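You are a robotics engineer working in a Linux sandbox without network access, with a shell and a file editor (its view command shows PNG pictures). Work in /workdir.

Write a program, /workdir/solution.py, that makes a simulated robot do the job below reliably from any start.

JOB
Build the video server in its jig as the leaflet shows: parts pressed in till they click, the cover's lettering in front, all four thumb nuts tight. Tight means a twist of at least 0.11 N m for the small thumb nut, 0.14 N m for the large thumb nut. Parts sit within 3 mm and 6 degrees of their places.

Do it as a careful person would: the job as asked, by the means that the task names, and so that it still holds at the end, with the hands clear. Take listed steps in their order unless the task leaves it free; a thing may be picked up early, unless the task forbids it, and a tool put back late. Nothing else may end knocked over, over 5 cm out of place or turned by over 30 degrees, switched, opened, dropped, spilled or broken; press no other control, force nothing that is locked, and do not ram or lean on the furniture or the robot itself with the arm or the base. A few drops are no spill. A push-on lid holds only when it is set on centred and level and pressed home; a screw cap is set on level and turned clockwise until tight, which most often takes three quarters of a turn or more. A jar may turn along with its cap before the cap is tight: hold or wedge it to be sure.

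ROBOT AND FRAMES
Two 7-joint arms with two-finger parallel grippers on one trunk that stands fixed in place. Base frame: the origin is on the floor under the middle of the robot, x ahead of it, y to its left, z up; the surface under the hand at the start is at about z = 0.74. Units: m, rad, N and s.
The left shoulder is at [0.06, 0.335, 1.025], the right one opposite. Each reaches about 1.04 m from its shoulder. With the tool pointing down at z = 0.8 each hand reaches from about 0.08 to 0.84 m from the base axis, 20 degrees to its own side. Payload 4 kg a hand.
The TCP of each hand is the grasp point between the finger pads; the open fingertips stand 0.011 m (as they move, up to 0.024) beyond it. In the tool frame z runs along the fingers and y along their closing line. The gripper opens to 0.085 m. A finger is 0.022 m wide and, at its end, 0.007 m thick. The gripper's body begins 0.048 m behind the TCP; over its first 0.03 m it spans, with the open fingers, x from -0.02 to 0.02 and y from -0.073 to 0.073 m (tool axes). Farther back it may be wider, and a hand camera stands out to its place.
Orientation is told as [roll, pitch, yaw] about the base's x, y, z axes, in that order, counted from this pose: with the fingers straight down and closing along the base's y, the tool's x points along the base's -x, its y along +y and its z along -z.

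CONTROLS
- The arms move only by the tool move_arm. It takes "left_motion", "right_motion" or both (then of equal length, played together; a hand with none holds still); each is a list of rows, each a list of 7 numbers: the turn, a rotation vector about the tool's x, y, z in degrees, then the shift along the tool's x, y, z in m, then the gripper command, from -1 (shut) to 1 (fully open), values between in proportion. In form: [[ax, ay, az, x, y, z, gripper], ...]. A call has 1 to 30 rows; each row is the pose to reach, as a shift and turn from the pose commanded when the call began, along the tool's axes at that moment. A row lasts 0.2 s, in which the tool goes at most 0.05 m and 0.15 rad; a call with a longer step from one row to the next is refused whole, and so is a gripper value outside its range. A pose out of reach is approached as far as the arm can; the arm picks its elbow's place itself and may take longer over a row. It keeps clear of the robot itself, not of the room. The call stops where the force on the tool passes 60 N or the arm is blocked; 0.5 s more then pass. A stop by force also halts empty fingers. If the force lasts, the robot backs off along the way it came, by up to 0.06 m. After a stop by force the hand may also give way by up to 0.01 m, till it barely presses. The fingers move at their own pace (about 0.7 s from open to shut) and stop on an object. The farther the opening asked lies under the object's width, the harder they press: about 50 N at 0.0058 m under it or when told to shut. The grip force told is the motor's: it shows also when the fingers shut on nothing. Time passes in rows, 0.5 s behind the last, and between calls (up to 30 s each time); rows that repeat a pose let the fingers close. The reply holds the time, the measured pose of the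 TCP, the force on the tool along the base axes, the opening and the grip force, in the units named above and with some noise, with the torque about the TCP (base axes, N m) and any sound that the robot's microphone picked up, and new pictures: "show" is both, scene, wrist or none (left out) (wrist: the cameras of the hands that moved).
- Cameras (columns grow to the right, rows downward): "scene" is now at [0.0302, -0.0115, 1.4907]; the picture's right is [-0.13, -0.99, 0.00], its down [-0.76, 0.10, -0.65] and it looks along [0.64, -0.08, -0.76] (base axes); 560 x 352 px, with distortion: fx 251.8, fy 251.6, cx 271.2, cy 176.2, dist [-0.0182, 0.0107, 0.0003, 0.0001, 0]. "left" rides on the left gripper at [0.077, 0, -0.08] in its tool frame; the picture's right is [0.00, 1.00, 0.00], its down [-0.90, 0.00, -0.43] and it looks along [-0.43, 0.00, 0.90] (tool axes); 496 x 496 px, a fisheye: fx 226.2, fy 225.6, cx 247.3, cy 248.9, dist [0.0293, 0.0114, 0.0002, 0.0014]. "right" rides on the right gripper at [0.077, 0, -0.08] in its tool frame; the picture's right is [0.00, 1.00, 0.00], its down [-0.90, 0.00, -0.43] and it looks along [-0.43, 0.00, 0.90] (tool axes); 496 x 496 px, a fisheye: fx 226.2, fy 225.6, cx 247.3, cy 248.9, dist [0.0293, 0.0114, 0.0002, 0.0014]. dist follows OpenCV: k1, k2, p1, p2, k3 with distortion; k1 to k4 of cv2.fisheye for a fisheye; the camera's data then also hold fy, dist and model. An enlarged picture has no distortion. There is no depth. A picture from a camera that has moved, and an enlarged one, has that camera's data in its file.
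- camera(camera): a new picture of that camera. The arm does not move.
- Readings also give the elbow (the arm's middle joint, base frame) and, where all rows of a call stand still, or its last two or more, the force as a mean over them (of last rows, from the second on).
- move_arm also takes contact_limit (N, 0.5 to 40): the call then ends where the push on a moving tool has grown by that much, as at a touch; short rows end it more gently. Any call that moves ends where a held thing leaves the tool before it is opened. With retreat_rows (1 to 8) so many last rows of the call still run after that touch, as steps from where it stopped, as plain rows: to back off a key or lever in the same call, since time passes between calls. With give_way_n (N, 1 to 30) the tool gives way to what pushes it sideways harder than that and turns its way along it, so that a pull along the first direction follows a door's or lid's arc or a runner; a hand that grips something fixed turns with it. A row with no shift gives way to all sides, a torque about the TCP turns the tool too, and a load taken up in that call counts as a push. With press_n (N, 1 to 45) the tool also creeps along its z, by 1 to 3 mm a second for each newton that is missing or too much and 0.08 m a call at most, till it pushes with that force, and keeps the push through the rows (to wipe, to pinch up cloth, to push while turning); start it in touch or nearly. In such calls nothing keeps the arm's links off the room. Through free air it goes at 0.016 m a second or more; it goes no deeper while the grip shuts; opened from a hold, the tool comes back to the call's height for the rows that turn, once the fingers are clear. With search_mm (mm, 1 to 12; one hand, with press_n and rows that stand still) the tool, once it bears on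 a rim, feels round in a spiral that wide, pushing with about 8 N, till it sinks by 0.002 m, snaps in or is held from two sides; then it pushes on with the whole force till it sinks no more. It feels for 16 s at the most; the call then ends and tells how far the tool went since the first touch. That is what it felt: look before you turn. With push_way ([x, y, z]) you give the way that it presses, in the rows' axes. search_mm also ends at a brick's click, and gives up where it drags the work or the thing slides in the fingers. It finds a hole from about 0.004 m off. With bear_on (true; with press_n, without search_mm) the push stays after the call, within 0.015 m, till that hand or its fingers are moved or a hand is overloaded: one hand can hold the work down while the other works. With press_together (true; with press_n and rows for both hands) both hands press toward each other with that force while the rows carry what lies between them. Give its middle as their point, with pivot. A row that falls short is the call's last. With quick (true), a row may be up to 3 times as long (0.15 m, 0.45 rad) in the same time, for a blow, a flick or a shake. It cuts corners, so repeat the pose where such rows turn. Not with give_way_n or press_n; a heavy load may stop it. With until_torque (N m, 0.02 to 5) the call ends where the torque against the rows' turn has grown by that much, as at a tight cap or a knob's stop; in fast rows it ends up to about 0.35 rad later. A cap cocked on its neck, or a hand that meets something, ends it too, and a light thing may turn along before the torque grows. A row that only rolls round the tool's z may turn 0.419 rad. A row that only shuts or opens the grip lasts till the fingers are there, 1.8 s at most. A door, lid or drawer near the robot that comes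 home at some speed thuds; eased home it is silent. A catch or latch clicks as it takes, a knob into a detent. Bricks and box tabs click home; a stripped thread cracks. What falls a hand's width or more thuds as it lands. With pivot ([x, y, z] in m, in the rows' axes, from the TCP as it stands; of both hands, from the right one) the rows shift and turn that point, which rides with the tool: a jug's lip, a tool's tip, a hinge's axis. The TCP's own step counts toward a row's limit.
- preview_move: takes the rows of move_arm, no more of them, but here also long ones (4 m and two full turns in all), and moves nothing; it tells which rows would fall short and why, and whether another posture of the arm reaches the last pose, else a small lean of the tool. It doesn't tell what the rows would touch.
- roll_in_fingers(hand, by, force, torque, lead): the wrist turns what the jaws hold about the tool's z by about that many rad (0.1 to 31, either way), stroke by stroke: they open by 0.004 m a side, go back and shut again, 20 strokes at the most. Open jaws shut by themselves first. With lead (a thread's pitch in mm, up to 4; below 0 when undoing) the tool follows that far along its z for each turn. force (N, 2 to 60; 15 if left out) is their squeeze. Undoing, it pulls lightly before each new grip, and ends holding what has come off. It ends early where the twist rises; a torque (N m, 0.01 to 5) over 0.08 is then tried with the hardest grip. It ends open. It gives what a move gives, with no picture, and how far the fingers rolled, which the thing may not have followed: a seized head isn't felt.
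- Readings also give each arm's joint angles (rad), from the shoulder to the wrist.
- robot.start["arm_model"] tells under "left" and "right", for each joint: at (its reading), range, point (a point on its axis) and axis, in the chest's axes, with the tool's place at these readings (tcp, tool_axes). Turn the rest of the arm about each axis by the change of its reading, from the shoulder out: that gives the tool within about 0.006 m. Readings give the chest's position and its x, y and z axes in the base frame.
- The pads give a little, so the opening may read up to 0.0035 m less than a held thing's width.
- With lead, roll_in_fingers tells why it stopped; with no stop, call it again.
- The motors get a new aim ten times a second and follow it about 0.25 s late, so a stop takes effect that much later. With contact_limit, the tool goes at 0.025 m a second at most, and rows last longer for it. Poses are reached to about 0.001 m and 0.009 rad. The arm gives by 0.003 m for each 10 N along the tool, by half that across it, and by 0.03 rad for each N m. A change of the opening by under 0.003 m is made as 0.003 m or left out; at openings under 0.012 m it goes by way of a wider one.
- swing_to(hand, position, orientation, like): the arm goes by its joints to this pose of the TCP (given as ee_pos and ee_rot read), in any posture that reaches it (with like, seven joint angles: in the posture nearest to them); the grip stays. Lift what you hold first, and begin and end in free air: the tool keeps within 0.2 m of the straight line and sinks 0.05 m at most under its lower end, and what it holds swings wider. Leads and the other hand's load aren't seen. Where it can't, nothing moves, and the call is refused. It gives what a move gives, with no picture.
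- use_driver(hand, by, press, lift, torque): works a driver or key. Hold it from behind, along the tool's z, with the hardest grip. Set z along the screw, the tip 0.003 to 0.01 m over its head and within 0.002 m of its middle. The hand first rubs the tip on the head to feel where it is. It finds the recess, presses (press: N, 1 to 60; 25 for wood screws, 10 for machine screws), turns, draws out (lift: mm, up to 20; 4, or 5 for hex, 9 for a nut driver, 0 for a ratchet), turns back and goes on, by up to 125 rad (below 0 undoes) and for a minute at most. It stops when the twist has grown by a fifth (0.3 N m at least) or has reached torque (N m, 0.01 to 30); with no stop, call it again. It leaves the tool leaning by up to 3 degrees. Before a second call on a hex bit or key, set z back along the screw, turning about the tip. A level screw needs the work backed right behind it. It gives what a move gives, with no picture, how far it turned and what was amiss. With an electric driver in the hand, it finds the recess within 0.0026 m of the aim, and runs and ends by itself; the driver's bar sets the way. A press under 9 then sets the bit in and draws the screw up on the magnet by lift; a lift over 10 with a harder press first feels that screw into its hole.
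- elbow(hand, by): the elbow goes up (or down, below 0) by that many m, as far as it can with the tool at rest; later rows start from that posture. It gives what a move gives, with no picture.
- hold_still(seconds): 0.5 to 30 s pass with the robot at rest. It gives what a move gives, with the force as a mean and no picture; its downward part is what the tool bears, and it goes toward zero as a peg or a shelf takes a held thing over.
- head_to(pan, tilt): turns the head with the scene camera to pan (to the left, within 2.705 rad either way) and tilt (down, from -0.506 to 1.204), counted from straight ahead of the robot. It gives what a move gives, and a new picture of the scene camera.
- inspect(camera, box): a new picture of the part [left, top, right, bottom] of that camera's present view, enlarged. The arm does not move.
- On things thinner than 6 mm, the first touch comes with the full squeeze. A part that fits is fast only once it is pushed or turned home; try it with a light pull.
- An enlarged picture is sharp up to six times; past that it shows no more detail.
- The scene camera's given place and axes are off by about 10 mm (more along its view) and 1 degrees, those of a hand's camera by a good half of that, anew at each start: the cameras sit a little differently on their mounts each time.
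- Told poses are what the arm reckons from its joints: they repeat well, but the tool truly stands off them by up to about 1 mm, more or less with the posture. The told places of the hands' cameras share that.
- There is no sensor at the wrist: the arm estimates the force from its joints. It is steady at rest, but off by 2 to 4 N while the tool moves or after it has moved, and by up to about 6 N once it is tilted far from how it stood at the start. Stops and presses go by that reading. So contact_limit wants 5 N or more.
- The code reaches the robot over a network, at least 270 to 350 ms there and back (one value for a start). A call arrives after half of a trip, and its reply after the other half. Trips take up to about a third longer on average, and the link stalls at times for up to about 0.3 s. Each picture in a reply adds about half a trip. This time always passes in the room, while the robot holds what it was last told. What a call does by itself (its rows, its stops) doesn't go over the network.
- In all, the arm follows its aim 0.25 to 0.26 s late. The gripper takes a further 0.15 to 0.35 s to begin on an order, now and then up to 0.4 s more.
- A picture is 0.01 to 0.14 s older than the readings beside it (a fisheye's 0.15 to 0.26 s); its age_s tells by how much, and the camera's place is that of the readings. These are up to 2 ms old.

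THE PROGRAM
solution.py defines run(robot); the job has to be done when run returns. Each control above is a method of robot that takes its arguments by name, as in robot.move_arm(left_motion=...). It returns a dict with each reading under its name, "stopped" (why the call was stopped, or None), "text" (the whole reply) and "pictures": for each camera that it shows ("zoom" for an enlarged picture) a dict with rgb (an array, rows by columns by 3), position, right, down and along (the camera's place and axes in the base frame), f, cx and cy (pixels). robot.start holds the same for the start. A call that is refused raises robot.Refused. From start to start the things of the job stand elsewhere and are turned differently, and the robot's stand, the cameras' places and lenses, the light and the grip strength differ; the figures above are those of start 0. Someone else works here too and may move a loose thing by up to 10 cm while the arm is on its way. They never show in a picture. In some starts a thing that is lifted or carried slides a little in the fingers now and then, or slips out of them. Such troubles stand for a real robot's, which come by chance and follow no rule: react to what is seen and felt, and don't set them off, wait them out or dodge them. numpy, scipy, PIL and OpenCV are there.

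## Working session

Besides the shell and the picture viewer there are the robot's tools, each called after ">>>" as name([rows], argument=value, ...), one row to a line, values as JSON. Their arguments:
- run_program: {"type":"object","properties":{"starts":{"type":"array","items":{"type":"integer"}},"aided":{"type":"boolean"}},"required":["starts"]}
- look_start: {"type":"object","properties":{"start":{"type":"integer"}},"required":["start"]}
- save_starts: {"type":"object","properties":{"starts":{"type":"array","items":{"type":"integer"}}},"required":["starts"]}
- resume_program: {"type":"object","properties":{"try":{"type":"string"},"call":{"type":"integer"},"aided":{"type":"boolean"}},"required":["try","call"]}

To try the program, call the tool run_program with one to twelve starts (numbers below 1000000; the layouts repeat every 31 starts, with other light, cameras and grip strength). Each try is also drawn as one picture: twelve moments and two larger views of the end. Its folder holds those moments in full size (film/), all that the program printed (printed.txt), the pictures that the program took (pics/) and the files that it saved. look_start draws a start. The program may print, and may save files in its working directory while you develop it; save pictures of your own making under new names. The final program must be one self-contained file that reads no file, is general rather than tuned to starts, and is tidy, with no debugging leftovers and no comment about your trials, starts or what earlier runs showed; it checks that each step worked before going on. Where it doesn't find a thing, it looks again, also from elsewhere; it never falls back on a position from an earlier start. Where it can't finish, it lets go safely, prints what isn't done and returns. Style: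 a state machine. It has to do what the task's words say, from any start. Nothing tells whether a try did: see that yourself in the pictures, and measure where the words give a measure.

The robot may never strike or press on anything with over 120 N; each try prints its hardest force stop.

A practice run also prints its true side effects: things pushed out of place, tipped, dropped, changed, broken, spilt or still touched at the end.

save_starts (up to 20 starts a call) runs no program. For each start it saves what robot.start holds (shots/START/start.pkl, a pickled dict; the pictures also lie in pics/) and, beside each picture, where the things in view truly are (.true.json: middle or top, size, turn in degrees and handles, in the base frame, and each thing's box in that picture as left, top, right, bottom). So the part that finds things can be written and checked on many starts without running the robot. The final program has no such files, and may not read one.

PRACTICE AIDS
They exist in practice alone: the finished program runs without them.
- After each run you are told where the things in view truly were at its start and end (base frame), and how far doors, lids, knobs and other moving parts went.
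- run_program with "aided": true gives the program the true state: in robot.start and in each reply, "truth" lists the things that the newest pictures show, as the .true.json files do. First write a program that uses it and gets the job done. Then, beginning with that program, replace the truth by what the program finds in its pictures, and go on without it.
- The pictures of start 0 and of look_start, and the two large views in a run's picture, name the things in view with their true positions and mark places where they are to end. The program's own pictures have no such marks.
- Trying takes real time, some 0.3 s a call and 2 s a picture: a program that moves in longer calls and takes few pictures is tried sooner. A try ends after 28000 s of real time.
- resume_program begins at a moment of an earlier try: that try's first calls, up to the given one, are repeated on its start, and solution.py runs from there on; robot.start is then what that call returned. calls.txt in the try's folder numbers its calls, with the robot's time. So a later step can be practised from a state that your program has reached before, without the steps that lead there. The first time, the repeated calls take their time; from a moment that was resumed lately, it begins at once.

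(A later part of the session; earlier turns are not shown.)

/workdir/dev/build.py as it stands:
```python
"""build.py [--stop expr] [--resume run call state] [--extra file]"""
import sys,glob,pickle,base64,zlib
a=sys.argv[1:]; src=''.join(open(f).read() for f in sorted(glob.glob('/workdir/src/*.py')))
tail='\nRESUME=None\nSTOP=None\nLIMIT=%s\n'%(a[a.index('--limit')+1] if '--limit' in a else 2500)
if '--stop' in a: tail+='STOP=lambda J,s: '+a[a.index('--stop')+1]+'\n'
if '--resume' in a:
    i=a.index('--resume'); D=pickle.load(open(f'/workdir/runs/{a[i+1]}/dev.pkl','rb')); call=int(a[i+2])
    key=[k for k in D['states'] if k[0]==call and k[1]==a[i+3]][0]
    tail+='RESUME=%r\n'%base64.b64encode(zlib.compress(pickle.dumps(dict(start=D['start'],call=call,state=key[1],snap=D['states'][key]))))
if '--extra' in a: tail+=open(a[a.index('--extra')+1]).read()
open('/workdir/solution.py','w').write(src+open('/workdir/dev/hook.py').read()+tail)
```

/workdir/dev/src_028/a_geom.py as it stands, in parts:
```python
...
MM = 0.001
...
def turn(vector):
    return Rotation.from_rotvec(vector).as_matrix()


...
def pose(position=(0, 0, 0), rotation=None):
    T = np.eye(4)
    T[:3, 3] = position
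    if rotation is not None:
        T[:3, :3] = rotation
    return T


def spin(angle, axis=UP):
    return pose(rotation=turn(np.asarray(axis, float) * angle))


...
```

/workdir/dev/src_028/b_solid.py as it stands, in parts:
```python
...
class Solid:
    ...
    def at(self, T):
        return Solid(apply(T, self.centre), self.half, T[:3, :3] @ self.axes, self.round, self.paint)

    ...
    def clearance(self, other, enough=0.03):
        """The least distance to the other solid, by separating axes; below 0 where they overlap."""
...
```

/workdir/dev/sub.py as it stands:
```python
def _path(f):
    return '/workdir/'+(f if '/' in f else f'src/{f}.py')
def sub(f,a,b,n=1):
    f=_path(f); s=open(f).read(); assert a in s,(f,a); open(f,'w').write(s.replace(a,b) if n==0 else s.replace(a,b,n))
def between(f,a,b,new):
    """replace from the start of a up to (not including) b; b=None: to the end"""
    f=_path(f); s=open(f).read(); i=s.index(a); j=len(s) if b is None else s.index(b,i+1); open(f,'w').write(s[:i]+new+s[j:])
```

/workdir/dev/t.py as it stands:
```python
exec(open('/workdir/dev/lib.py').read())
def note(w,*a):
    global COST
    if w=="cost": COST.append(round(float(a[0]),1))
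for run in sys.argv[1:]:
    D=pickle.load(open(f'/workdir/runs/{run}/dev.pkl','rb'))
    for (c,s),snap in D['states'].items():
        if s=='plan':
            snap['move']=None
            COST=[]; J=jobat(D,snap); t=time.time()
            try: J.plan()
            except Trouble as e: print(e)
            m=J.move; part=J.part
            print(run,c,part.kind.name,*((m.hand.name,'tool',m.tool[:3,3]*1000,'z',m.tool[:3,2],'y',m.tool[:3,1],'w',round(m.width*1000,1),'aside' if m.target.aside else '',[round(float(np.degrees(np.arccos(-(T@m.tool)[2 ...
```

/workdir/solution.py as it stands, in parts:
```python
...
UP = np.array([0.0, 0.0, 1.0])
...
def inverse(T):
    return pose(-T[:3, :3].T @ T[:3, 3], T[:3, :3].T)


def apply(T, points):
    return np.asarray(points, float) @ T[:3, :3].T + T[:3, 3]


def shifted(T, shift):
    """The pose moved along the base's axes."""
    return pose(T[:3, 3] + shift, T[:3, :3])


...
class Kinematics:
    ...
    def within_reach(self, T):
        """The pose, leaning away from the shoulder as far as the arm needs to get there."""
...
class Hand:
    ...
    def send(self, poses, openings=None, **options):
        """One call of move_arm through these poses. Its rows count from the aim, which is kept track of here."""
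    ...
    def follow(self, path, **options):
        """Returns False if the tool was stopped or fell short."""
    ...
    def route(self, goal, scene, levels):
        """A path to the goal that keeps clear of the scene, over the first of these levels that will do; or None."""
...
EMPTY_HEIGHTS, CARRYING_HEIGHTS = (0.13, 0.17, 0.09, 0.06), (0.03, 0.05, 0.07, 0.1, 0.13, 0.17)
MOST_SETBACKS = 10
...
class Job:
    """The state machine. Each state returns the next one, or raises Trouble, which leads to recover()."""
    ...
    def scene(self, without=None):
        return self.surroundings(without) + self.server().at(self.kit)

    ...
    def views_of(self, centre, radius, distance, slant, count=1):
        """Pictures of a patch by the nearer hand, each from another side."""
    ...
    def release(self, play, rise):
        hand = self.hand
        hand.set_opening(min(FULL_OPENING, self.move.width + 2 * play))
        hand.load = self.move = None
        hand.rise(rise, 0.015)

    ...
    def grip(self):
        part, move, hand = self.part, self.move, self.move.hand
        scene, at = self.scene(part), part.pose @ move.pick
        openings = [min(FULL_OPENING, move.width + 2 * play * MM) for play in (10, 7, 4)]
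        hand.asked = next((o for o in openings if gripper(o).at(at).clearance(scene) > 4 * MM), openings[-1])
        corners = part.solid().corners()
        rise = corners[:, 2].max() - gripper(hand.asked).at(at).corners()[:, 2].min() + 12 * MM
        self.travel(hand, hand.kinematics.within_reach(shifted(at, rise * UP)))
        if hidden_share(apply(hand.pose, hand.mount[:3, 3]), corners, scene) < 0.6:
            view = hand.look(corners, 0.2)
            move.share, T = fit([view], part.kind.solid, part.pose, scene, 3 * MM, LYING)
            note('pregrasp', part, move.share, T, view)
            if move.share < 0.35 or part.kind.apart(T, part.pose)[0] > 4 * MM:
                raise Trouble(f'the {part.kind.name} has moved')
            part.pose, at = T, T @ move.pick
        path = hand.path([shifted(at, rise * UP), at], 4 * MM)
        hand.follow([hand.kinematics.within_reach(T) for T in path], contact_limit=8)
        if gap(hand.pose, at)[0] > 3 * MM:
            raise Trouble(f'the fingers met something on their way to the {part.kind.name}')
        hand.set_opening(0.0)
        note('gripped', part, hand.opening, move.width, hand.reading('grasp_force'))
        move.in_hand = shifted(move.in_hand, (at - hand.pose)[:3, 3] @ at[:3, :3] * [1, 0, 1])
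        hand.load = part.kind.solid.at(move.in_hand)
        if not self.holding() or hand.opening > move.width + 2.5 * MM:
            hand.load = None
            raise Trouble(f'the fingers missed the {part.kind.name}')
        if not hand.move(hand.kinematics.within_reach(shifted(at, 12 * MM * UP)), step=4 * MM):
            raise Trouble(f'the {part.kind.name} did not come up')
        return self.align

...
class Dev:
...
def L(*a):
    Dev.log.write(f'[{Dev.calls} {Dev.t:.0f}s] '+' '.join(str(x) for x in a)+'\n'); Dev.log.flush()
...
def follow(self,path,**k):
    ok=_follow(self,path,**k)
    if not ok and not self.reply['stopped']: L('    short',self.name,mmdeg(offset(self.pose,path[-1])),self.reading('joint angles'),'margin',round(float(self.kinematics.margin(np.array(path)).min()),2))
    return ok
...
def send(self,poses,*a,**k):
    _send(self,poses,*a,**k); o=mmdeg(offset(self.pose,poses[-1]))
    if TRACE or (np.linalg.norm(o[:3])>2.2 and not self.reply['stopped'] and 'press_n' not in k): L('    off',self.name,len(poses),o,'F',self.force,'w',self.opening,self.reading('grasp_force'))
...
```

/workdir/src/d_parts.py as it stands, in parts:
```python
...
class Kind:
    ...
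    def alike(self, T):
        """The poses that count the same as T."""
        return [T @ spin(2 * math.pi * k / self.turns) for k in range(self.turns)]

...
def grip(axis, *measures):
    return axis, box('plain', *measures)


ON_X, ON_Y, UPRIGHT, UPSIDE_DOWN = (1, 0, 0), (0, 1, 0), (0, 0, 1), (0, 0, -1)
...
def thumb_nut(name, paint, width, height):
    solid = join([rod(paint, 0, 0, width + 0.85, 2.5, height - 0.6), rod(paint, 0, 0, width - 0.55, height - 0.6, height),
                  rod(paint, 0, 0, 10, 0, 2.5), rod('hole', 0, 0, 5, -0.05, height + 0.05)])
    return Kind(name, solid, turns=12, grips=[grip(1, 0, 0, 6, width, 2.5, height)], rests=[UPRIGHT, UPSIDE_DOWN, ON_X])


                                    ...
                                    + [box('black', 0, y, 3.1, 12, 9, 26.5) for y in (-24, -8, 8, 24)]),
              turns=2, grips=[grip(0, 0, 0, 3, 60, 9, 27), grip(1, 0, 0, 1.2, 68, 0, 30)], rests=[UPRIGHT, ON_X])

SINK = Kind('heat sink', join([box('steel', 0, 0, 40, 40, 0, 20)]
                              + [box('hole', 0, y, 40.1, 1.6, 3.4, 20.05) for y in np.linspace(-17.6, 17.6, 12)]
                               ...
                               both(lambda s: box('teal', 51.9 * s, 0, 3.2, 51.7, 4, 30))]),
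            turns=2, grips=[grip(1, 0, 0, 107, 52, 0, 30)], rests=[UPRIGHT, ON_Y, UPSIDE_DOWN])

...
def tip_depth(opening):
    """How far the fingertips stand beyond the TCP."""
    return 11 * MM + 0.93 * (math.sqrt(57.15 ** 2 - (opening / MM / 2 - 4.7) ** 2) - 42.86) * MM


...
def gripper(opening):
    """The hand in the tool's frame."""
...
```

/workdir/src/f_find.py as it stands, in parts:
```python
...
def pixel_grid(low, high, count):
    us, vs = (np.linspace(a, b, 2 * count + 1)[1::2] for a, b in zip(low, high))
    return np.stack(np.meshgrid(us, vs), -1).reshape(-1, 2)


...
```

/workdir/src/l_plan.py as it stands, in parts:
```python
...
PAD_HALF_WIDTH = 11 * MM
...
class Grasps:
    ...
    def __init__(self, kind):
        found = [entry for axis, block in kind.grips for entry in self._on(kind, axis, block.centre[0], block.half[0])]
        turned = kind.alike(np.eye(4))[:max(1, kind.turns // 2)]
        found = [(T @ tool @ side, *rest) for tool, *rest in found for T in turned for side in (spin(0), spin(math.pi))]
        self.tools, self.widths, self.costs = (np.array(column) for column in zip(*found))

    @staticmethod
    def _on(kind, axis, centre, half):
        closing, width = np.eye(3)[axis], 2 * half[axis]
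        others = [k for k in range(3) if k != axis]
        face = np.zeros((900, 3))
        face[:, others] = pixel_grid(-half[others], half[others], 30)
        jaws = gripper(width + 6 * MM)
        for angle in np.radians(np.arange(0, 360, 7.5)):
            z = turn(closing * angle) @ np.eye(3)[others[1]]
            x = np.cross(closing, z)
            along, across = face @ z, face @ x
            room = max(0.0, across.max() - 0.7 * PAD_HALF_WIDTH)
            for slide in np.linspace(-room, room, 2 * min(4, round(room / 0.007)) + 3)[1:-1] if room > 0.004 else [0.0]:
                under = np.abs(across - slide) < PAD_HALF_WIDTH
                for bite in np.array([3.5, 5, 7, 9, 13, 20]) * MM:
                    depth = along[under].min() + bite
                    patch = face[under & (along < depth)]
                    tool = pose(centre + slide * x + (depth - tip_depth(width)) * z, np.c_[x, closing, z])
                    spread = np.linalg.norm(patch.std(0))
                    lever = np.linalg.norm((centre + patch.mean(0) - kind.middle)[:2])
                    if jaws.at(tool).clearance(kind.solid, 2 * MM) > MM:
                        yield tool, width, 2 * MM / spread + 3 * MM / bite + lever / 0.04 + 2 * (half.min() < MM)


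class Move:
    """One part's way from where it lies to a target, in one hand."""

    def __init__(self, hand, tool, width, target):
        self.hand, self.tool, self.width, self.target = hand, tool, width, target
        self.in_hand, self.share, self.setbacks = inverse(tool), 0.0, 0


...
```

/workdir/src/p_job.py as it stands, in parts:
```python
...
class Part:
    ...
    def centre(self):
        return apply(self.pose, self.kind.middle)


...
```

```bash
cd /workdir && cat > dev/p.py <<'EOF'
exec(open('/workdir/dev/sub.py').read())
sub('d_parts',", rests=[UPRIGHT, ON_X])\n\nMAT",")\n\nMAT")
sub('d_parts',"grips=[grip(1, 0, 0, 107, 52, 0, 30)], rests=[UPRIGHT, ON_Y, UPSIDE_DOWN])","grips=[grip(axis, 0, 0, 107, 52, 0, 30) for axis in (1, 2)],\n            rests=[UPRIGHT, ON_Y, ON_X, UPSIDE_DOWN])")
sub('d_parts',"grips=[grip(1, 0, 0, 6, width, 2.5, height)], rests=[UPRIGHT, UPSIDE_DOWN, ON_X])","grips=[grip(1, 0, 0, 6, width, 2.5, height), grip(2, 0, 0, 8, 8, 0, height)],\n                rests=[UPRIGHT, UPSIDE_DOWN, ON_X])")
between('l_plan','        found = [entry','class Move','''        turned = kind.alike(np.eye(4))[:max(1, kind.turns // 2)]
        found = [(T @ tool @ side, width, cost) for axis, block in kind.grips
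                 for tool, width, cost in self._on(kind, axis, block.centre[0], block.half[0])
                 for T in (turned if axis < 2 else turned[:1]) for side in (spin(0), spin(math.pi))]
        self.tools, self.widths, self.costs = (np.array(column) for column in zip(*found))

    @staticmethod
    def _on(kind, axis, centre, half):
        """The cost grows as the patch under the pads gets smaller, shallower, or farther from their middle or the part's."""
        closing, width = np.eye(3)[axis], 2 * half[axis]
        others = [k for k in range(3) if k != axis]
        face = np.zeros((900, 3))
        face[:, others] = pixel_grid(-half[others], half[others], 30)
        jaws = gripper(width + 6 * MM)
        for angle in np.radians(np.arange(0, 360, 7.5)):
            z = turn(closing * angle) @ np.eye(3)[others[1]]
            x = np.cross(closing, z)
            along, across = face @ z, face @ x
            step = max(4 * MM, across.max() / 5)
            count = min(4, int(across.max() / step + 0.5))
            for slide in np.arange(-count, count + 1) * step:
                under = np.abs(across - slide) < PAD_HALF_WIDTH
                for bite in np.array([3.5, 5, 7, 9, 13, 20]) * MM:
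                    depth = along[under].min() + bite
                    patch = face[under & (along < depth)]
                    tool = pose(centre + slide * x + (depth - tip_depth(width)) * z, np.c_[x, closing, z])
                    spread, aside = np.linalg.norm(patch.std(0)), (patch.mean(0) @ x - slide) / PAD_HALF_WIDTH
                    lever = np.linalg.norm((centre + patch.mean(0) - kind.middle)[:2])
                    if bite < np.ptp(along) + 4 * MM and jaws.at(tool).clearance(kind.solid, 2 * MM) > MM:
                        yield tool, width, 2 * MM / spread + 3 * MM / bite + aside ** 2 + lever / 0.04 + (half.min() < MM)


''')
EOF
python dev/p.py;  timeout 280 python dev/t.py 028_start8 | cut -c10-190; timeout 290 python dev/t3.py 'small thumb' memory cage card
```

```text
8 77 main board right tool [-19.0351   0.      26.4842] z [ 0.2588  0.     -0.9659] y [0. 1. 0.] w 46.0  [15, 15] 2.3 [2.9]
8 99 small thumb nut left tool [-0.     -0.     28.0842] z [ 0.  0. -1.] y [-0.5    0.866  0.   ] w 15.0  [0, 0] 0.7 [1.9]
8 145 small thumb nut left tool [-0.     -0.     30.0842] z [ 0.  0. -1.] y [-0.866  0.5    0.   ] w 15.0  [0, 0] 0.5 [2.2]
8 202 power block left tool [ 0.     18.1868 39.5004] z [ 0.    -0.5   -0.866] y [1. 0. 0.] w 32.0  [60, 30] 0.5 [5.2]
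8 226 network card left tool [ 0.     19.9045 13.3105] z [ 0.     -0.9914  0.1305] y [1. 0. 0.] w 44.0 aside [8, 8] 2.8 [7.5, 7.5, 7.5, 4.1, 6.9]
8 246 network card left tool [ 0.     16.5339 36.6375] z [ 0.    -0.5   -0.866] y [1. 0. 0.] w 44.0  [60, 30] 0.5 [7.3]
8 267 network card right tool [ 0.     20.1564 36.6786] z [ 0.     -0.9239 -0.3827] y [-1. -0.  0.] w 44.0 aside [23, 68] 1.1 [7.5, 5.8, 0.7]
8 289 network card left tool [-0.      0.     41.0056] z [ 0.  0. -1.] y [0. 1. 0.] w 10.0  [0, 0] 0.7 [0.7]
8 316 memory module left tool [-0.      0.     33.2731] z [ 0.  0. -1.] y [0. 1. 0.] w 68.0  [0, 0] 0.9 [2.2]
8 347 heat sink right tool [-16.       0.      33.0163] z [ 0.  0. -1.] y [0. 1. 0.] w 40.0  [0, 0] 1.8 [2.2]
8 367 heat sink right tool [-16.       0.      33.0163] z [ 0.  0. -1.] y [0. 1. 0.] w 40.0  [0, 0] 2.0 [2.2]
8 391 cooling fan right tool [-0.     -1.2118 26.4404] z [-0.     -0.1305 -0.9914] y [ 1. -0. -0.] w 40.0  [12, 7] 0.7 [1.7]
8 417 disk cage right tool [31.03    0.     36.9603] z [ 0.  0. -1.] y [ 0. -1.  0.] w 52.0  [1, 0] 0.7 [1.8]
8 442 small disk right tool [29.      0.     73.0592] z [ 0.  0. -1.] y [0. 1. 0.] w 15.0  [0, 0] 0.6 [1.4]
8 467 small disk right tool [-0.      0.     89.5592] z [ 0.  0. -1.] y [ 0. -1.  0.] w 15.0  [0, 0] 0.9 [2.0]
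8 494 server cover left tool [  0.       1.3388 118.1691] z [ 0.     -0.1305 -0.9914] y [1. 0. 0.] w 14.0  [8, 7] 0.6 [0.9]
8 518 large thumb nut right tool [-0.     -0.     26.9589] z [ 0.  0. -1.] y [ 0.866 -0.5    0.   ] w 18.6  [0, 0] 0.6 [1.5]
8 568 large thumb nut right tool [-0.     -0.     26.9589] z [ 0.  0. -1.] y [-1.  0.  0.] w 18.6  [0, 0] 0.4 [1.5]
small thumb nut [ 0.  0. -1.] [ -7. 143.] r w15 [23/68] lowest [-0.1, -0.0] -> l w15 [37/52] lowest [0.3, -3.8] -> l w15 [0/0] lowest [4.3, 20.4] 13
small thumb nut [ 0.  0. -1.] [ 18. 151.] l w15 [30/60] lowest [0.1, -0.4] -> l w15 [22/68] lowest [3.3, -1.3] -> l w15 [0/0] lowest [4.4, 20.4] 15
small thumb nut [ 0.  0. -1.] [ 27. 192.] l w15 [0/0] lowest [3.4, 3.9] -> r w15 [23/68] lowest [0.4, -0.0] -> l w15 [23/68] lowest [3.3, -1.3] -> l w15 [0/0] lowest [4.4, 20.4] 51
small thumb nut [ 0.  0. -1.] [ -7. 171.] r w15 [23/68] lowest [-0.1, -0.0] -> l w15 [38/52] lowest [0.3, -3.8] -> l w15 [0/0] lowest [4.3, 20.4] 18
small thumb nut [1. 0. 0.] [ 76. 187.] NONE 9
small thumb nut [1. 0. 0.] [ 73. 173.] NONE 9
small thumb nut [1. 0. 0.] [ 20. 174.] r w15 [22/68] lowest [3.0, -5.6] -> l w15 [0/0] lowest [4.4, 20.4] 2
small thumb nut [1. 0. 0.] [-33. 146.] l w15 [37/52] lowest [-0.2, -3.9] -> l w15 [0/0] lowest [4.2, 20.4] 1
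network card [0. 1. 0.] [146. 426.] l w44 [0/0] lowest [2.3, 3.0] -> r w44 [60/30] lowest [2.8, 25.6] 10
network card [0. 1. 0.] [ -5. 180.] r w44 [60/30] lowest [2.1, 25.6] 0
network card [0. 1. 0.] [ 68. 437.] l w44 [22/68] lowest [-2.8, 5.3] -> l w10 [0/0] lowest [17.4, 28.2] 0
network card [0. 1. 0.] [-15. 266.] l w44 [60/30] lowest [2.1, 25.6] 0
memory module [1. 0. 0.] [-20. 256.] l w68 [60/30] lowest [0.2, 19.1] 2
memory module [1. 0. 0.] [ -1. 157.] NONE 6
memory module [1. 0. 0.] [  9. 161.] NONE 4
memory module [1. 0. 0.] [89. 38.] NONE 4
disk cage [0. 1. 0.] [149. -77.] r w30 [38/53] lowest [33.7, 32.9] -> l w52 [60/30] lowest [51.5, 20.3] 1
disk cage [0. 1. 0.] [ 121. -139.] r w30 [38/53] lowest [33.7, 32.7] -> r w52 [60/30] lowest [51.3, 20.3] 0
disk cage [0. 1. 0.] [ 104. -180.] r w30 [30/60] lowest [33.0, 3.3] -> l w52 [60/30] lowest [24.2, 20.3] 0
disk cage [0. 1. 0.] [ 169. -169.] r w30 [38/52] lowest [33.7, 26.0] -> l w52 [60/30] lowest [60.4, 15.2] 0
disk cage [1. 0. 0.] [ 140. -125.] r w52 [0/0] lowest [85.2, 76.2] -> l w52 [60/30] lowest [24.2, 20.3] 1
disk cage [1. 0. 0.] [146. -99.] r w52 [60/30] lowest [60.3, 20.3] 0
disk cage [1. 0. 0.] [ 103. -132.] r w52 [60/30] lowest [33.2, 20.3] 0
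disk cage [1. 0. 0.] [  65. -164.] r w52 [22/68] lowest [35.9, 7.9] -> r w52 [8/7] lowest [0.6, 13.0] 0
disk cage [ 0.  0. -1.] [ 124. -137.] r w52 [38/52] lowest [11.9, 17.4] -> r w52 [60/30] lowest [24.2, 20.3] 0
disk cage [ 0.  0. -1.] [149. -72.] r w52 [38/52] lowest [11.9, 17.7] -> r w52 [60/30] lowest [51.6, 20.3] 0
disk cage [ 0.  0. -1.] [106. -92.] r w52 [38/53] lowest [11.9, 17.6] -> l w52 [60/30] lowest [51.5, 20.3] 0
disk cage [ 0.  0. -1.] [ 168. -141.] r w52 [38/52] lowest [11.9, 17.4] -> r w52 [60/30] lowest [24.2, 20.3] 0
```

```bash
cd /workdir && cat > dev/p.py <<'EOF'
exec(open('/workdir/dev/sub.py').read())
sub('l_plan',"[3.5, 5, 7, 9, 13, 20]","[2.3, 3.5, 5, 7, 9, 13, 20]")
sub('p_job','''        path = hand.path([shifted(at, rise * UP), at], 4 * MM)
''','''        graze = 0.8 * MM * (gripper(move.width).at(at).clearance(scene) < MM)
        path = hand.path([shifted(at, rise * UP), shifted(at, -graze * UP)], 4 * MM)
''')
EOF
python dev/p.py; timeout 290 python dev/t3.py memory
cat > dev/drops.py <<'EOF'

DROPS=2; MOST_SETBACKS=99; RNG=np.random.default_rng(5)
_align=Job.align
def align(self):
    part,move,hand=self.part,self.move,self.hand
    n=getattr(part,'drops',0)
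    if n>=DROPS or move.setbacks or move.target.aside: return _align(self)
    part.drops=n+1; part.setbacks=0; part.failures=[]
    goal=hand.kinematics.within_reach(shifted(move.target.pose@inverse(move.in_hand),move.target.rise*UP))
    path=hand.route(goal,self.scene(part),self.kit[2,3]+np.array(CARRYING_HEIGHTS))
    if path is None: return _align(self)
    k=int(RNG.integers(1,len(path))); a=max(0,k-4); hand.follow(path[:a]); rest=path[a:k+2]
    hand.send(rest,[hand.asked]*(k-a)+[min(0.085,move.width+0.014)]*(len(rest)-k+a))
    L('# FORCED DROP',part.kind.name,'row',k,'of',len(path),'at',apply(inverse(self.kit),apply(path[k]@move.in_hand,part.kind.middle))*1000)
    part.pose,part.last_place=None,np.r_[hand.pose[:2,3],self.kit[2,3]]
    self.release(7*MM,40*MM); Dev.state='sample0'; old=Dev.truth.pop(part.kind.name,[])
    self.views_of(part.last_place,0.12+0.5*part.kind.radius,0.3,0.3,2)
    ts=[t for t in Dev.truth.get(part.kind.name,[]) if all(np.linalg.norm(np.array(t['centre'])-(apply(self.kit@p.seat,p.kind.middle) if p.seated else p.centre()))>0.006 for p in self.parts if p is not part and p.kind is part.kind and (p.seated or p.pose is not None))]
    if ts:
        t=ts[0]; L('# LANDED',part.kind.name,apply(inverse(self.kit),t['centre'])*1000,'tilt',t['tilt'],'yaw',t['yaw']); Dev.state='sample1'; r=part.kind.radius
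        if t['tilt']%90>3 and t['tilt']%90<87 or t['centre'][2]>self.kit[2,3]+part.kind.size.max()/2+0.002 or np.abs(apply(inverse(self.kit),t['centre'])[:2]/[0.07,0.12]).max()<1:
            self.views_of(np.array(t['centre']),1.1*r+0.025,max(0.18,0.12+1.7*r),0.45,3)
    else: L('# LANDED unseen')
    return self.locate
Job.align=align
_locate=Job.locate
def locate(self):
    if self.part.setbacks>6 or (self.part.setbacks>4 and self.part.pose is None):
        L('# GAVE UP',self.part.kind.name); self.part.seated=True; return self.choose
    return _locate(self)
Job.locate=locate
EOF
python dev/build.py --limit 5200 --extra dev/drops.py && python -c "import ast;ast.parse(open('solution.py').read())"
```

```text
memory module [1. 0. 0.] [ 86. 112.] r w68 [8/8] lowest [-0.2, 0.1] -> l w68 [60/30] lowest [0.5, 19.1] 34
memory module [1. 0. 0.] [  8. 216.] r w68 [60/30] lowest [0.2, 27.1] 2
memory module [1. 0. 0.] [-25. 141.] l w68 [60/30] lowest [0.2, 27.1] 24
memory module [1. 0. 0.] [-38. 198.] r w68 [0/0] lowest [-0.2, 0.2] -> l w68 [60/30] lowest [0.5, 19.1] 34
```

>>> run_program(starts=[2], aided=true)

```text
start 2: the program ran to its end; ended at 1561 s after 698 calls; force stops 0; side effects: nv card is still touched; picture: runs/029_start2/film.png
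truly, at the start (base frame, m): main board middle [0.73, -0.04, 0.766], turned -90.0 degrees; server cover middle [0.74, 0.165, 0.804], turned -90.0 degrees; small thumb nut middle [0.582, 0.101, 0.753], turned -93.0 degrees; small thumb nut middle [0.58, 0.13, 0.753], turned -90.0 degrees; heat sink middle [0.715, -0.16, 0.76], turned -90.0 degrees; memory module middle [0.635, 0.11, 0.763], turned -90.0 degrees; network card middle [0.573, 0.171, 0.753], turned -67.0 degrees; power block middle [0.633, 0.231, 0.758], turned -145.0 degrees; cooling fan middle [0.613, -0.413, 0.753], turned 2.0 degrees; disk cage middle [0.73, -0.25, 0.763], turned -90.0 degrees; small disk middle [0.735, -0.33, 0.783], turned -90.0 degrees; small disk middle [0.735, -0.39, 0.783], turned -90.0 degrees; large thumb nut middle [0.614, -0.227, 0.754], turned -26.0 degrees; large thumb nut middle [0.619, -0.271, 0.754], turned -175.0 degrees; server chassis middle [0.58, -0.07, 0.797], turned -90.0 degrees; server kit board middle [0.655, -0.07, 0.749], turned -90.0 degrees
truly, at the end (base frame, m): main board middle [0.579, -0.036, 0.766], turned -90.0 degrees; server cover middle [0.74, 0.165, 0.804], turned -90.0 degrees; small thumb nut middle [0.548, 0.0, 0.765], turned 122.0 degrees; small thumb nut middle [0.612, -0.076, 0.765], turned 49.0 degrees; heat sink middle [0.715, -0.16, 0.76], turned -90.0 degrees; memory module middle [0.635, 0.11, 0.763], turned -90.0 degrees; network card middle [0.571, -0.078, 0.798], turned 91.0 degrees; power block middle [0.587, 0.005, 0.773], turned -90.0 degrees; cooling fan middle [0.613, -0.413, 0.753], turned 2.0 degrees; disk cage middle [0.73, -0.25, 0.763], turned -90.0 degrees; small disk middle [0.735, -0.33, 0.783], turned -90.0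 degrees; small disk middle [0.735, -0.39, 0.783], turned -90.0 degrees; large thumb nut middle [0.614, -0.227, 0.754], turned -26.0 degrees; large thumb nut middle [0.619, -0.271, 0.754], turned -175.0 degrees; server chassis middle [0.58, -0.07, 0.797], turned -90.0 degrees; server kit board middle [0.655, -0.07, 0.749], turned -90.0 degrees
Traceback (most recent call last):
  File "solution.py", line 1987, in run
    try: state=state()
               ~~~~~^^
  File "solution.py", line 2015, in align
    k=int(RNG.integers(1,len(path))); a=max(0,k-4); hand.follow(path[:a]); rest=path[a:k+2]
          ~~~~~~~~~~~~^^^^^^^^^^^^^
  File "numpy/random/_generator.pyx", line 677, in numpy.random._generator.Generator.integers
  File "numpy/random/_bounded_integers.pyx", line 1334, in numpy.random._bounded_integers._rand_int64
ValueError: low >= high

seated 4 calls 698 pics 148 cpu 143
```

```bash
cd /workdir && grep '^\[' runs/029_start2/log.txt | grep 'FORCED\|LANDED\|TROUBLE\|GAVE\|recognise\|# plan\|server slid\|# slid' | sed -n '15,200p' | cut -c1-190; tail -22 runs/029_start2/log.txt | head -14 | cut -c1-220
```

```text
[77 190s] # recognise main board 1.17/0.78 1.17/0.78 1.16/0.78 err [ 0.13 -0.32 -0.45] tilt 0/0
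[77 190s] # plan main board right tool [-19.04   0.    26.48] z [ 0.26  0.   -0.97] y [0. 1. 0.] w 46.0  [-0. 35. 10.] tilts [15, 15]
[85 214s] # FORCED DROP main board row 5 of 8 at [-51.65   4.47  57.87]
[93 228s] # LANDED main board [-47.13  14.33  24.3 ] tilt 6 yaw -93.0
[108 250s] # recognise main board 1.07/0.78 1.06/0.77 1.02/0.78 err [-0.26  0.06 -0.34] tilt 6/6
[114 262s] # recognise main board 1.06/0.78 0.69/0.48 0.25/0.24 err [-0.29  0.02 -0.36] tilt 6/6
[114 262s] # plan main board right tool [42.   -0.56 30.57] z [ 0. -0. -1.] y [1. 0. 0.] w 16.0  [-0. 35. 10.] tilts [6, 0]
[121 276s] # FORCED DROP main board row 2 of 3 at [-0.   35.01 49.85]
[129 286s] # LANDED main board [-7.11 33.29 31.29] tilt 11 yaw -90.0
[144 307s] # recognise main board 1.00/0.78 0.74/0.56 0.61/0.52 err [ 0.69 -0.88 -0.32] tilt 11/11
[150 319s] # recognise main board 1.04/0.81 0.55/0.39 0.30/0.27 err [ 0.46 -1.05  0.13] tilt 11/11
[150 319s] # plan main board left tool [42.   -0.56 30.57] z [ 0. -0. -1.] y [1. 0. 0.] w 16.0  [-0. 35. 10.] tilts [11, 0]
[175 367s] # recognise small thumb nut 1.18/0.88 1.18/0.88 0.79/0.59 err [ 0.12 -0.45  0.16] tilt 0/0
[175 367s] # plan small thumb nut left tool [-0.   -0.   28.08] z [ 0.  0. -1.] y [-1.  0.  0.] w 15.0  [32.  -6.  16.6] tilts [0, 0]
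[182 381s] # FORCED DROP small thumb nut row 1 of 26 at [-68.26 226.99  40.71]
[190 394s] # LANDED small thumb nut [-70.69 227.84   5.22] tilt 0 yaw -89.0
[196 402s] # recognise small thumb nut 1.10/0.84 0.69/0.58 0.55/0.32 err [ 0.41 -0.27 -0.03] tilt 0/0
[203 417s] # recognise small thumb nut 1.19/0.86 1.18/0.86 0.78/0.57 err [ 0.57 -0.25  0.24] tilt 0/0
[203 417s] # plan small thumb nut right tool [-0.   -0.   28.08] z [ 0.  0. -1.] y [-0.5   0.87  0.  ] w 15.0  [32.  -6.  16.6] tilts [0, 0]
[212 442s] # FORCED DROP small thumb nut row 24 of 30 at [-31.92  -8.1   46.22]
[220 452s] # LANDED small thumb nut [-88.07 -13.14  -0.7 ] tilt 90 yaw 80.0
[226 460s] # recognise small thumb nut 0.83/0.70 0.65/0.50 0.65/0.60 err [ 0.28 -0.72  0.36] tilt 90/90
[232 473s] # recognise small thumb nut 0.90/0.70 0.90/0.70 0.68/0.52 err [ 0.35 -0.65  0.83] tilt 90/90
[232 473s] # plan small thumb nut right tool [23.75  0.    0.39] z [-0.97  0.    0.26] y [0. 1. 0.] w 15.0 aside [-137.26   -4.77   -0.08] tilts [15, 15]
[251 515s] # recognise small thumb nut 0.97/0.72 0.97/0.72 0.76/0.53 err [-0.36 -0.52  1.11] tilt 90/90
[251 515s] # plan small thumb nut right tool [19.9   0.   22.86] z [-0.87  0.   -0.5 ] y [0. 1. 0.] w 15.0 aside [-140.     -0.     -7.96] tilts [30, 60]
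[270 552s] # recognise small thumb nut 1.18/0.85 1.17/0.85 0.78/0.60 err [-0.18 -0.59  0.03] tilt 0/0
[270 552s] # plan small thumb nut right tool [-0.   -0.   28.08] z [ 0.  0. -1.] y [-0.5   0.87  0.  ] w 15.0  [32.  -6.  16.6] tilts [0, 0]
[326 747s] # recognise small thumb nut 1.14/0.83 1.12/0.83 0.76/0.59 err [-0.15 -0.32  0.28] tilt 0/0
[326 747s] # plan small thumb nut right tool [-0.    0.   30.08] z [ 0.  0. -1.] y [ 0. -1.  0.] w 15.0  [-32.   70.   16.6] tilts [0, 0]
[335 766s] # FORCED DROP small thumb nut row 6 of 12 at [-69.02  68.46 105.52]
[343 777s] # LANDED small thumb nut [-103.18   51.38   -2.72] tilt 0 yaw 171.0
[349 786s] # recognise small thumb nut 0.85/0.56 0.58/0.47 0.52/0.34 err [ 0.49 -0.29  0.25] tilt 0/0
[355 797s] # recognise small thumb nut 1.27/0.89 1.26/0.89 0.85/0.61 err [ 0.11 -0.74  0.5 ] tilt 0/0
[355 797s] # plan small thumb nut right tool [-0.    0.   30.08] z [ 0.  0. -1.] y [ 0. -1.  0.] w 15.0  [-32.   70.   16.6] tilts [0, 0]
[365 819s] # FORCED DROP small thumb nut row 5 of 10 at [-62.25  61.69  42.37]
[373 830s] # LANDED small thumb nut [-189.48  102.89   -0.75] tilt 90 yaw -64.0
[379 836s] # recognise small thumb nut 0.83/0.67 0.71/0.52 0.68/0.56 err [-0.01 -0.78  0.76] tilt 90/90
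[386 852s] # recognise small thumb nut 0.92/0.67 0.92/0.67 0.72/0.50 err [-0.35 -0.87  0.84] tilt 90/90
[386 852s] # plan small thumb nut right tool [19.9   0.   22.86] z [-0.87  0.   -0.5 ] y [0. 1. 0.] w 15.0 aside [-190.    100.     -7.96] tilts [30, 60]
[409 900s] # recognise small thumb nut 1.22/0.88 1.21/0.88 0.81/0.59 err [-0.09 -0.37  0.63] tilt 0/0
[409 900s] # plan small thumb nut right tool [-0.   -0.   30.08] z [ 0.  0. -1.] y [-1.  0.  0.] w 15.0  [-32.   70.   16.6] tilts [0, 0]
[470 1103s] # recognise power block 0.99/0.68 0.98/0.68 0.68/0.52 err [-0.18 -0.8  -0.22] tilt 91/90
[470 1103s] # plan power block left tool [ 0.   20.91 13.25] z [ 0.   -0.99  0.13] y [1. 0. 0.] w 32.0 aside [-133.43  288.76    2.05] tilts [7, 8]
[492 1146s] # recognise power block 1.12/0.77 1.11/0.77 0.70/0.53 err [ 0.39 -0.08 -0.19] tilt 90/90
[492 1146s] # plan power block left tool [ 0.   18.19 39.5 ] z [ 0.   -0.5  -0.87] y [1. 0. 0.] w 32.0  [ 8.  76.  11.6] tilts [60, 30]
[503 1178s] # FORCED DROP power block row 19 of 30 at [-36.1  139.52 141.74]
[511 1190s] # LANDED power block [-22.85 132.6   17.26] tilt 77 yaw 25.0
[526 1213s] # recognise power block 0.99/0.77 0.97/0.81 0.56/0.52 err [ 0.37 -1.32 -0.36] tilt 77/77
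[532 1227s] # recognise power block 0.92/0.76 0.92/0.76 0.87/0.75 err [ 0.31 -1.1  -0.26] tilt 77/77
[532 1227s] # plan power block right tool [32.06  0.   24.95] z [-0.92  0.   -0.38] y [0. 1. 0.] w 20.0 aside [-140.    200.     -8.01] tilts [10, 68]
[555 1282s] # recognise power block 1.10/0.82 1.10/0.82 0.73/0.53 err [ 0.13 -0.42 -0.43] tilt 0/0
[555 1282s] # plan power block right tool [ 0.    0.   39.91] z [ 0. -0. -1.] y [1. 0. 0.] w 32.0  [ 8.  76.  11.6] tilts [0, 0]
[563 1303s] # FORCED DROP power block row 4 of 13 at [-131.74  115.88   45.22]
[572 1319s] # LANDED power block [-146.87  135.92    2.24] tilt 90 yaw 123.0
[578 1327s] # recognise power block 1.09/0.79 0.78/0.66 0.72/0.57 err [ 0.41 -0.36 -0.29] tilt 90/90
[584 1338s] # recognise power block 1.15/0.79 1.15/0.79 0.71/0.58 err [ 0.17 -0.2  -0.86] tilt 90/90
[584 1338s] # plan power block right tool [ 0.   20.3  27.72] z [ 0.   -0.87 -0.5 ] y [-1. -0.  0.] w 32.0 aside [-140.    150.     -8.01] tilts [30, 60]
[605 1380s] # recognise power block 1.07/0.81 1.06/0.81 0.63/0.46 err [-0.26 -0.99 -0.55] tilt 0/0
[605 1380s] # plan power block right tool [ 0.    0.   39.91] z [ 0. -0. -1.] y [1. 0. 0.] w 32.0  [ 8.  76.  11.6] tilts [0, 0]
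[633 1439s] # recognise network card 1.18/0.74 1.18/0.73 0.33/0.26 err [ 0.49 -0.37 -0.11] tilt 90/90
[633 1439s] # plan network card left tool [ 0.   20.02 44.02] z [ 0.   -0.71 -0.71] y [1. 0. 0.] w 44.0 aside [-30.   200.    -0.01] tilts [45, 45]
[654 1482s] # recognise network card 0.87/0.75 0.87/0.75 0.57/0.62 err [ 0.52 -0.36 -0.33] tilt 0/0
[654 1482s] # plan network card right tool [-0.    0.   41.01] z [ 0.  0. -1.] y [0. 1. 0.] w 10.0  [-8.  -8.  11.6] tilts [0, 0]
[663 1503s] # FORCED DROP network card row 8 of 9 at [-8.   -7.99 58.2 ]
[671 1514s] # LANDED network card [-7.98 -7.77 39.31] tilt 0 yaw 90.0
[686 1536s] # recognise network card 0.82/0.71 0.81/0.71 0.25/0.41 err [-0.03 -0.35 -0.16] tilt 0/0
[692 1546s] # recognise network card 0.97/0.78 0.97/0.78 0.77/0.62 err [-0.02 -0.54 -0.24] tilt 0/0
[692 1546s] # plan network card right tool [-0.    0.   41.01] z [ 0.  0. -1.] y [0. 1. 0.] w 10.0  [-8.  -8.  11.6] tilts [0, 0]
[680 1527s] == search network card
[686 1536s] # recognise network card 0.82/0.71 0.81/0.71 0.25/0.41 err [-0.03 -0.35 -0.16] tilt 0/0
[686 1536s] == locate network card
[692 1546s] # recognise network card 0.97/0.78 0.97/0.78 0.77/0.62 err [-0.02 -0.54 -0.24] tilt 0/0
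[692 1546s] == plan network card
[692 1546s] # cost 0.6948
[692 1546s] # plan network card right tool [-0.    0.   41.01] z [ 0.  0. -1.] y [0. 1. 0.] w 10.0  [-8.  -8.  11.6] tilts [0, 0]
[692 1546s] == grip network card
[695 1554s] # pregrasp network card 0.75 [-0.12  0.36 -0.04  0.09 -0.01  0.23] err [-0.14 -0.21 -0.29] tilt 0/0
[697 1559s] # gripped network card 0.0099 0.01 41.0
[698 1560s] == align network card
[698 1560s] Traceback (most recent call last):
  File "solution.py", line 1987, in run
    try: state=state()
```

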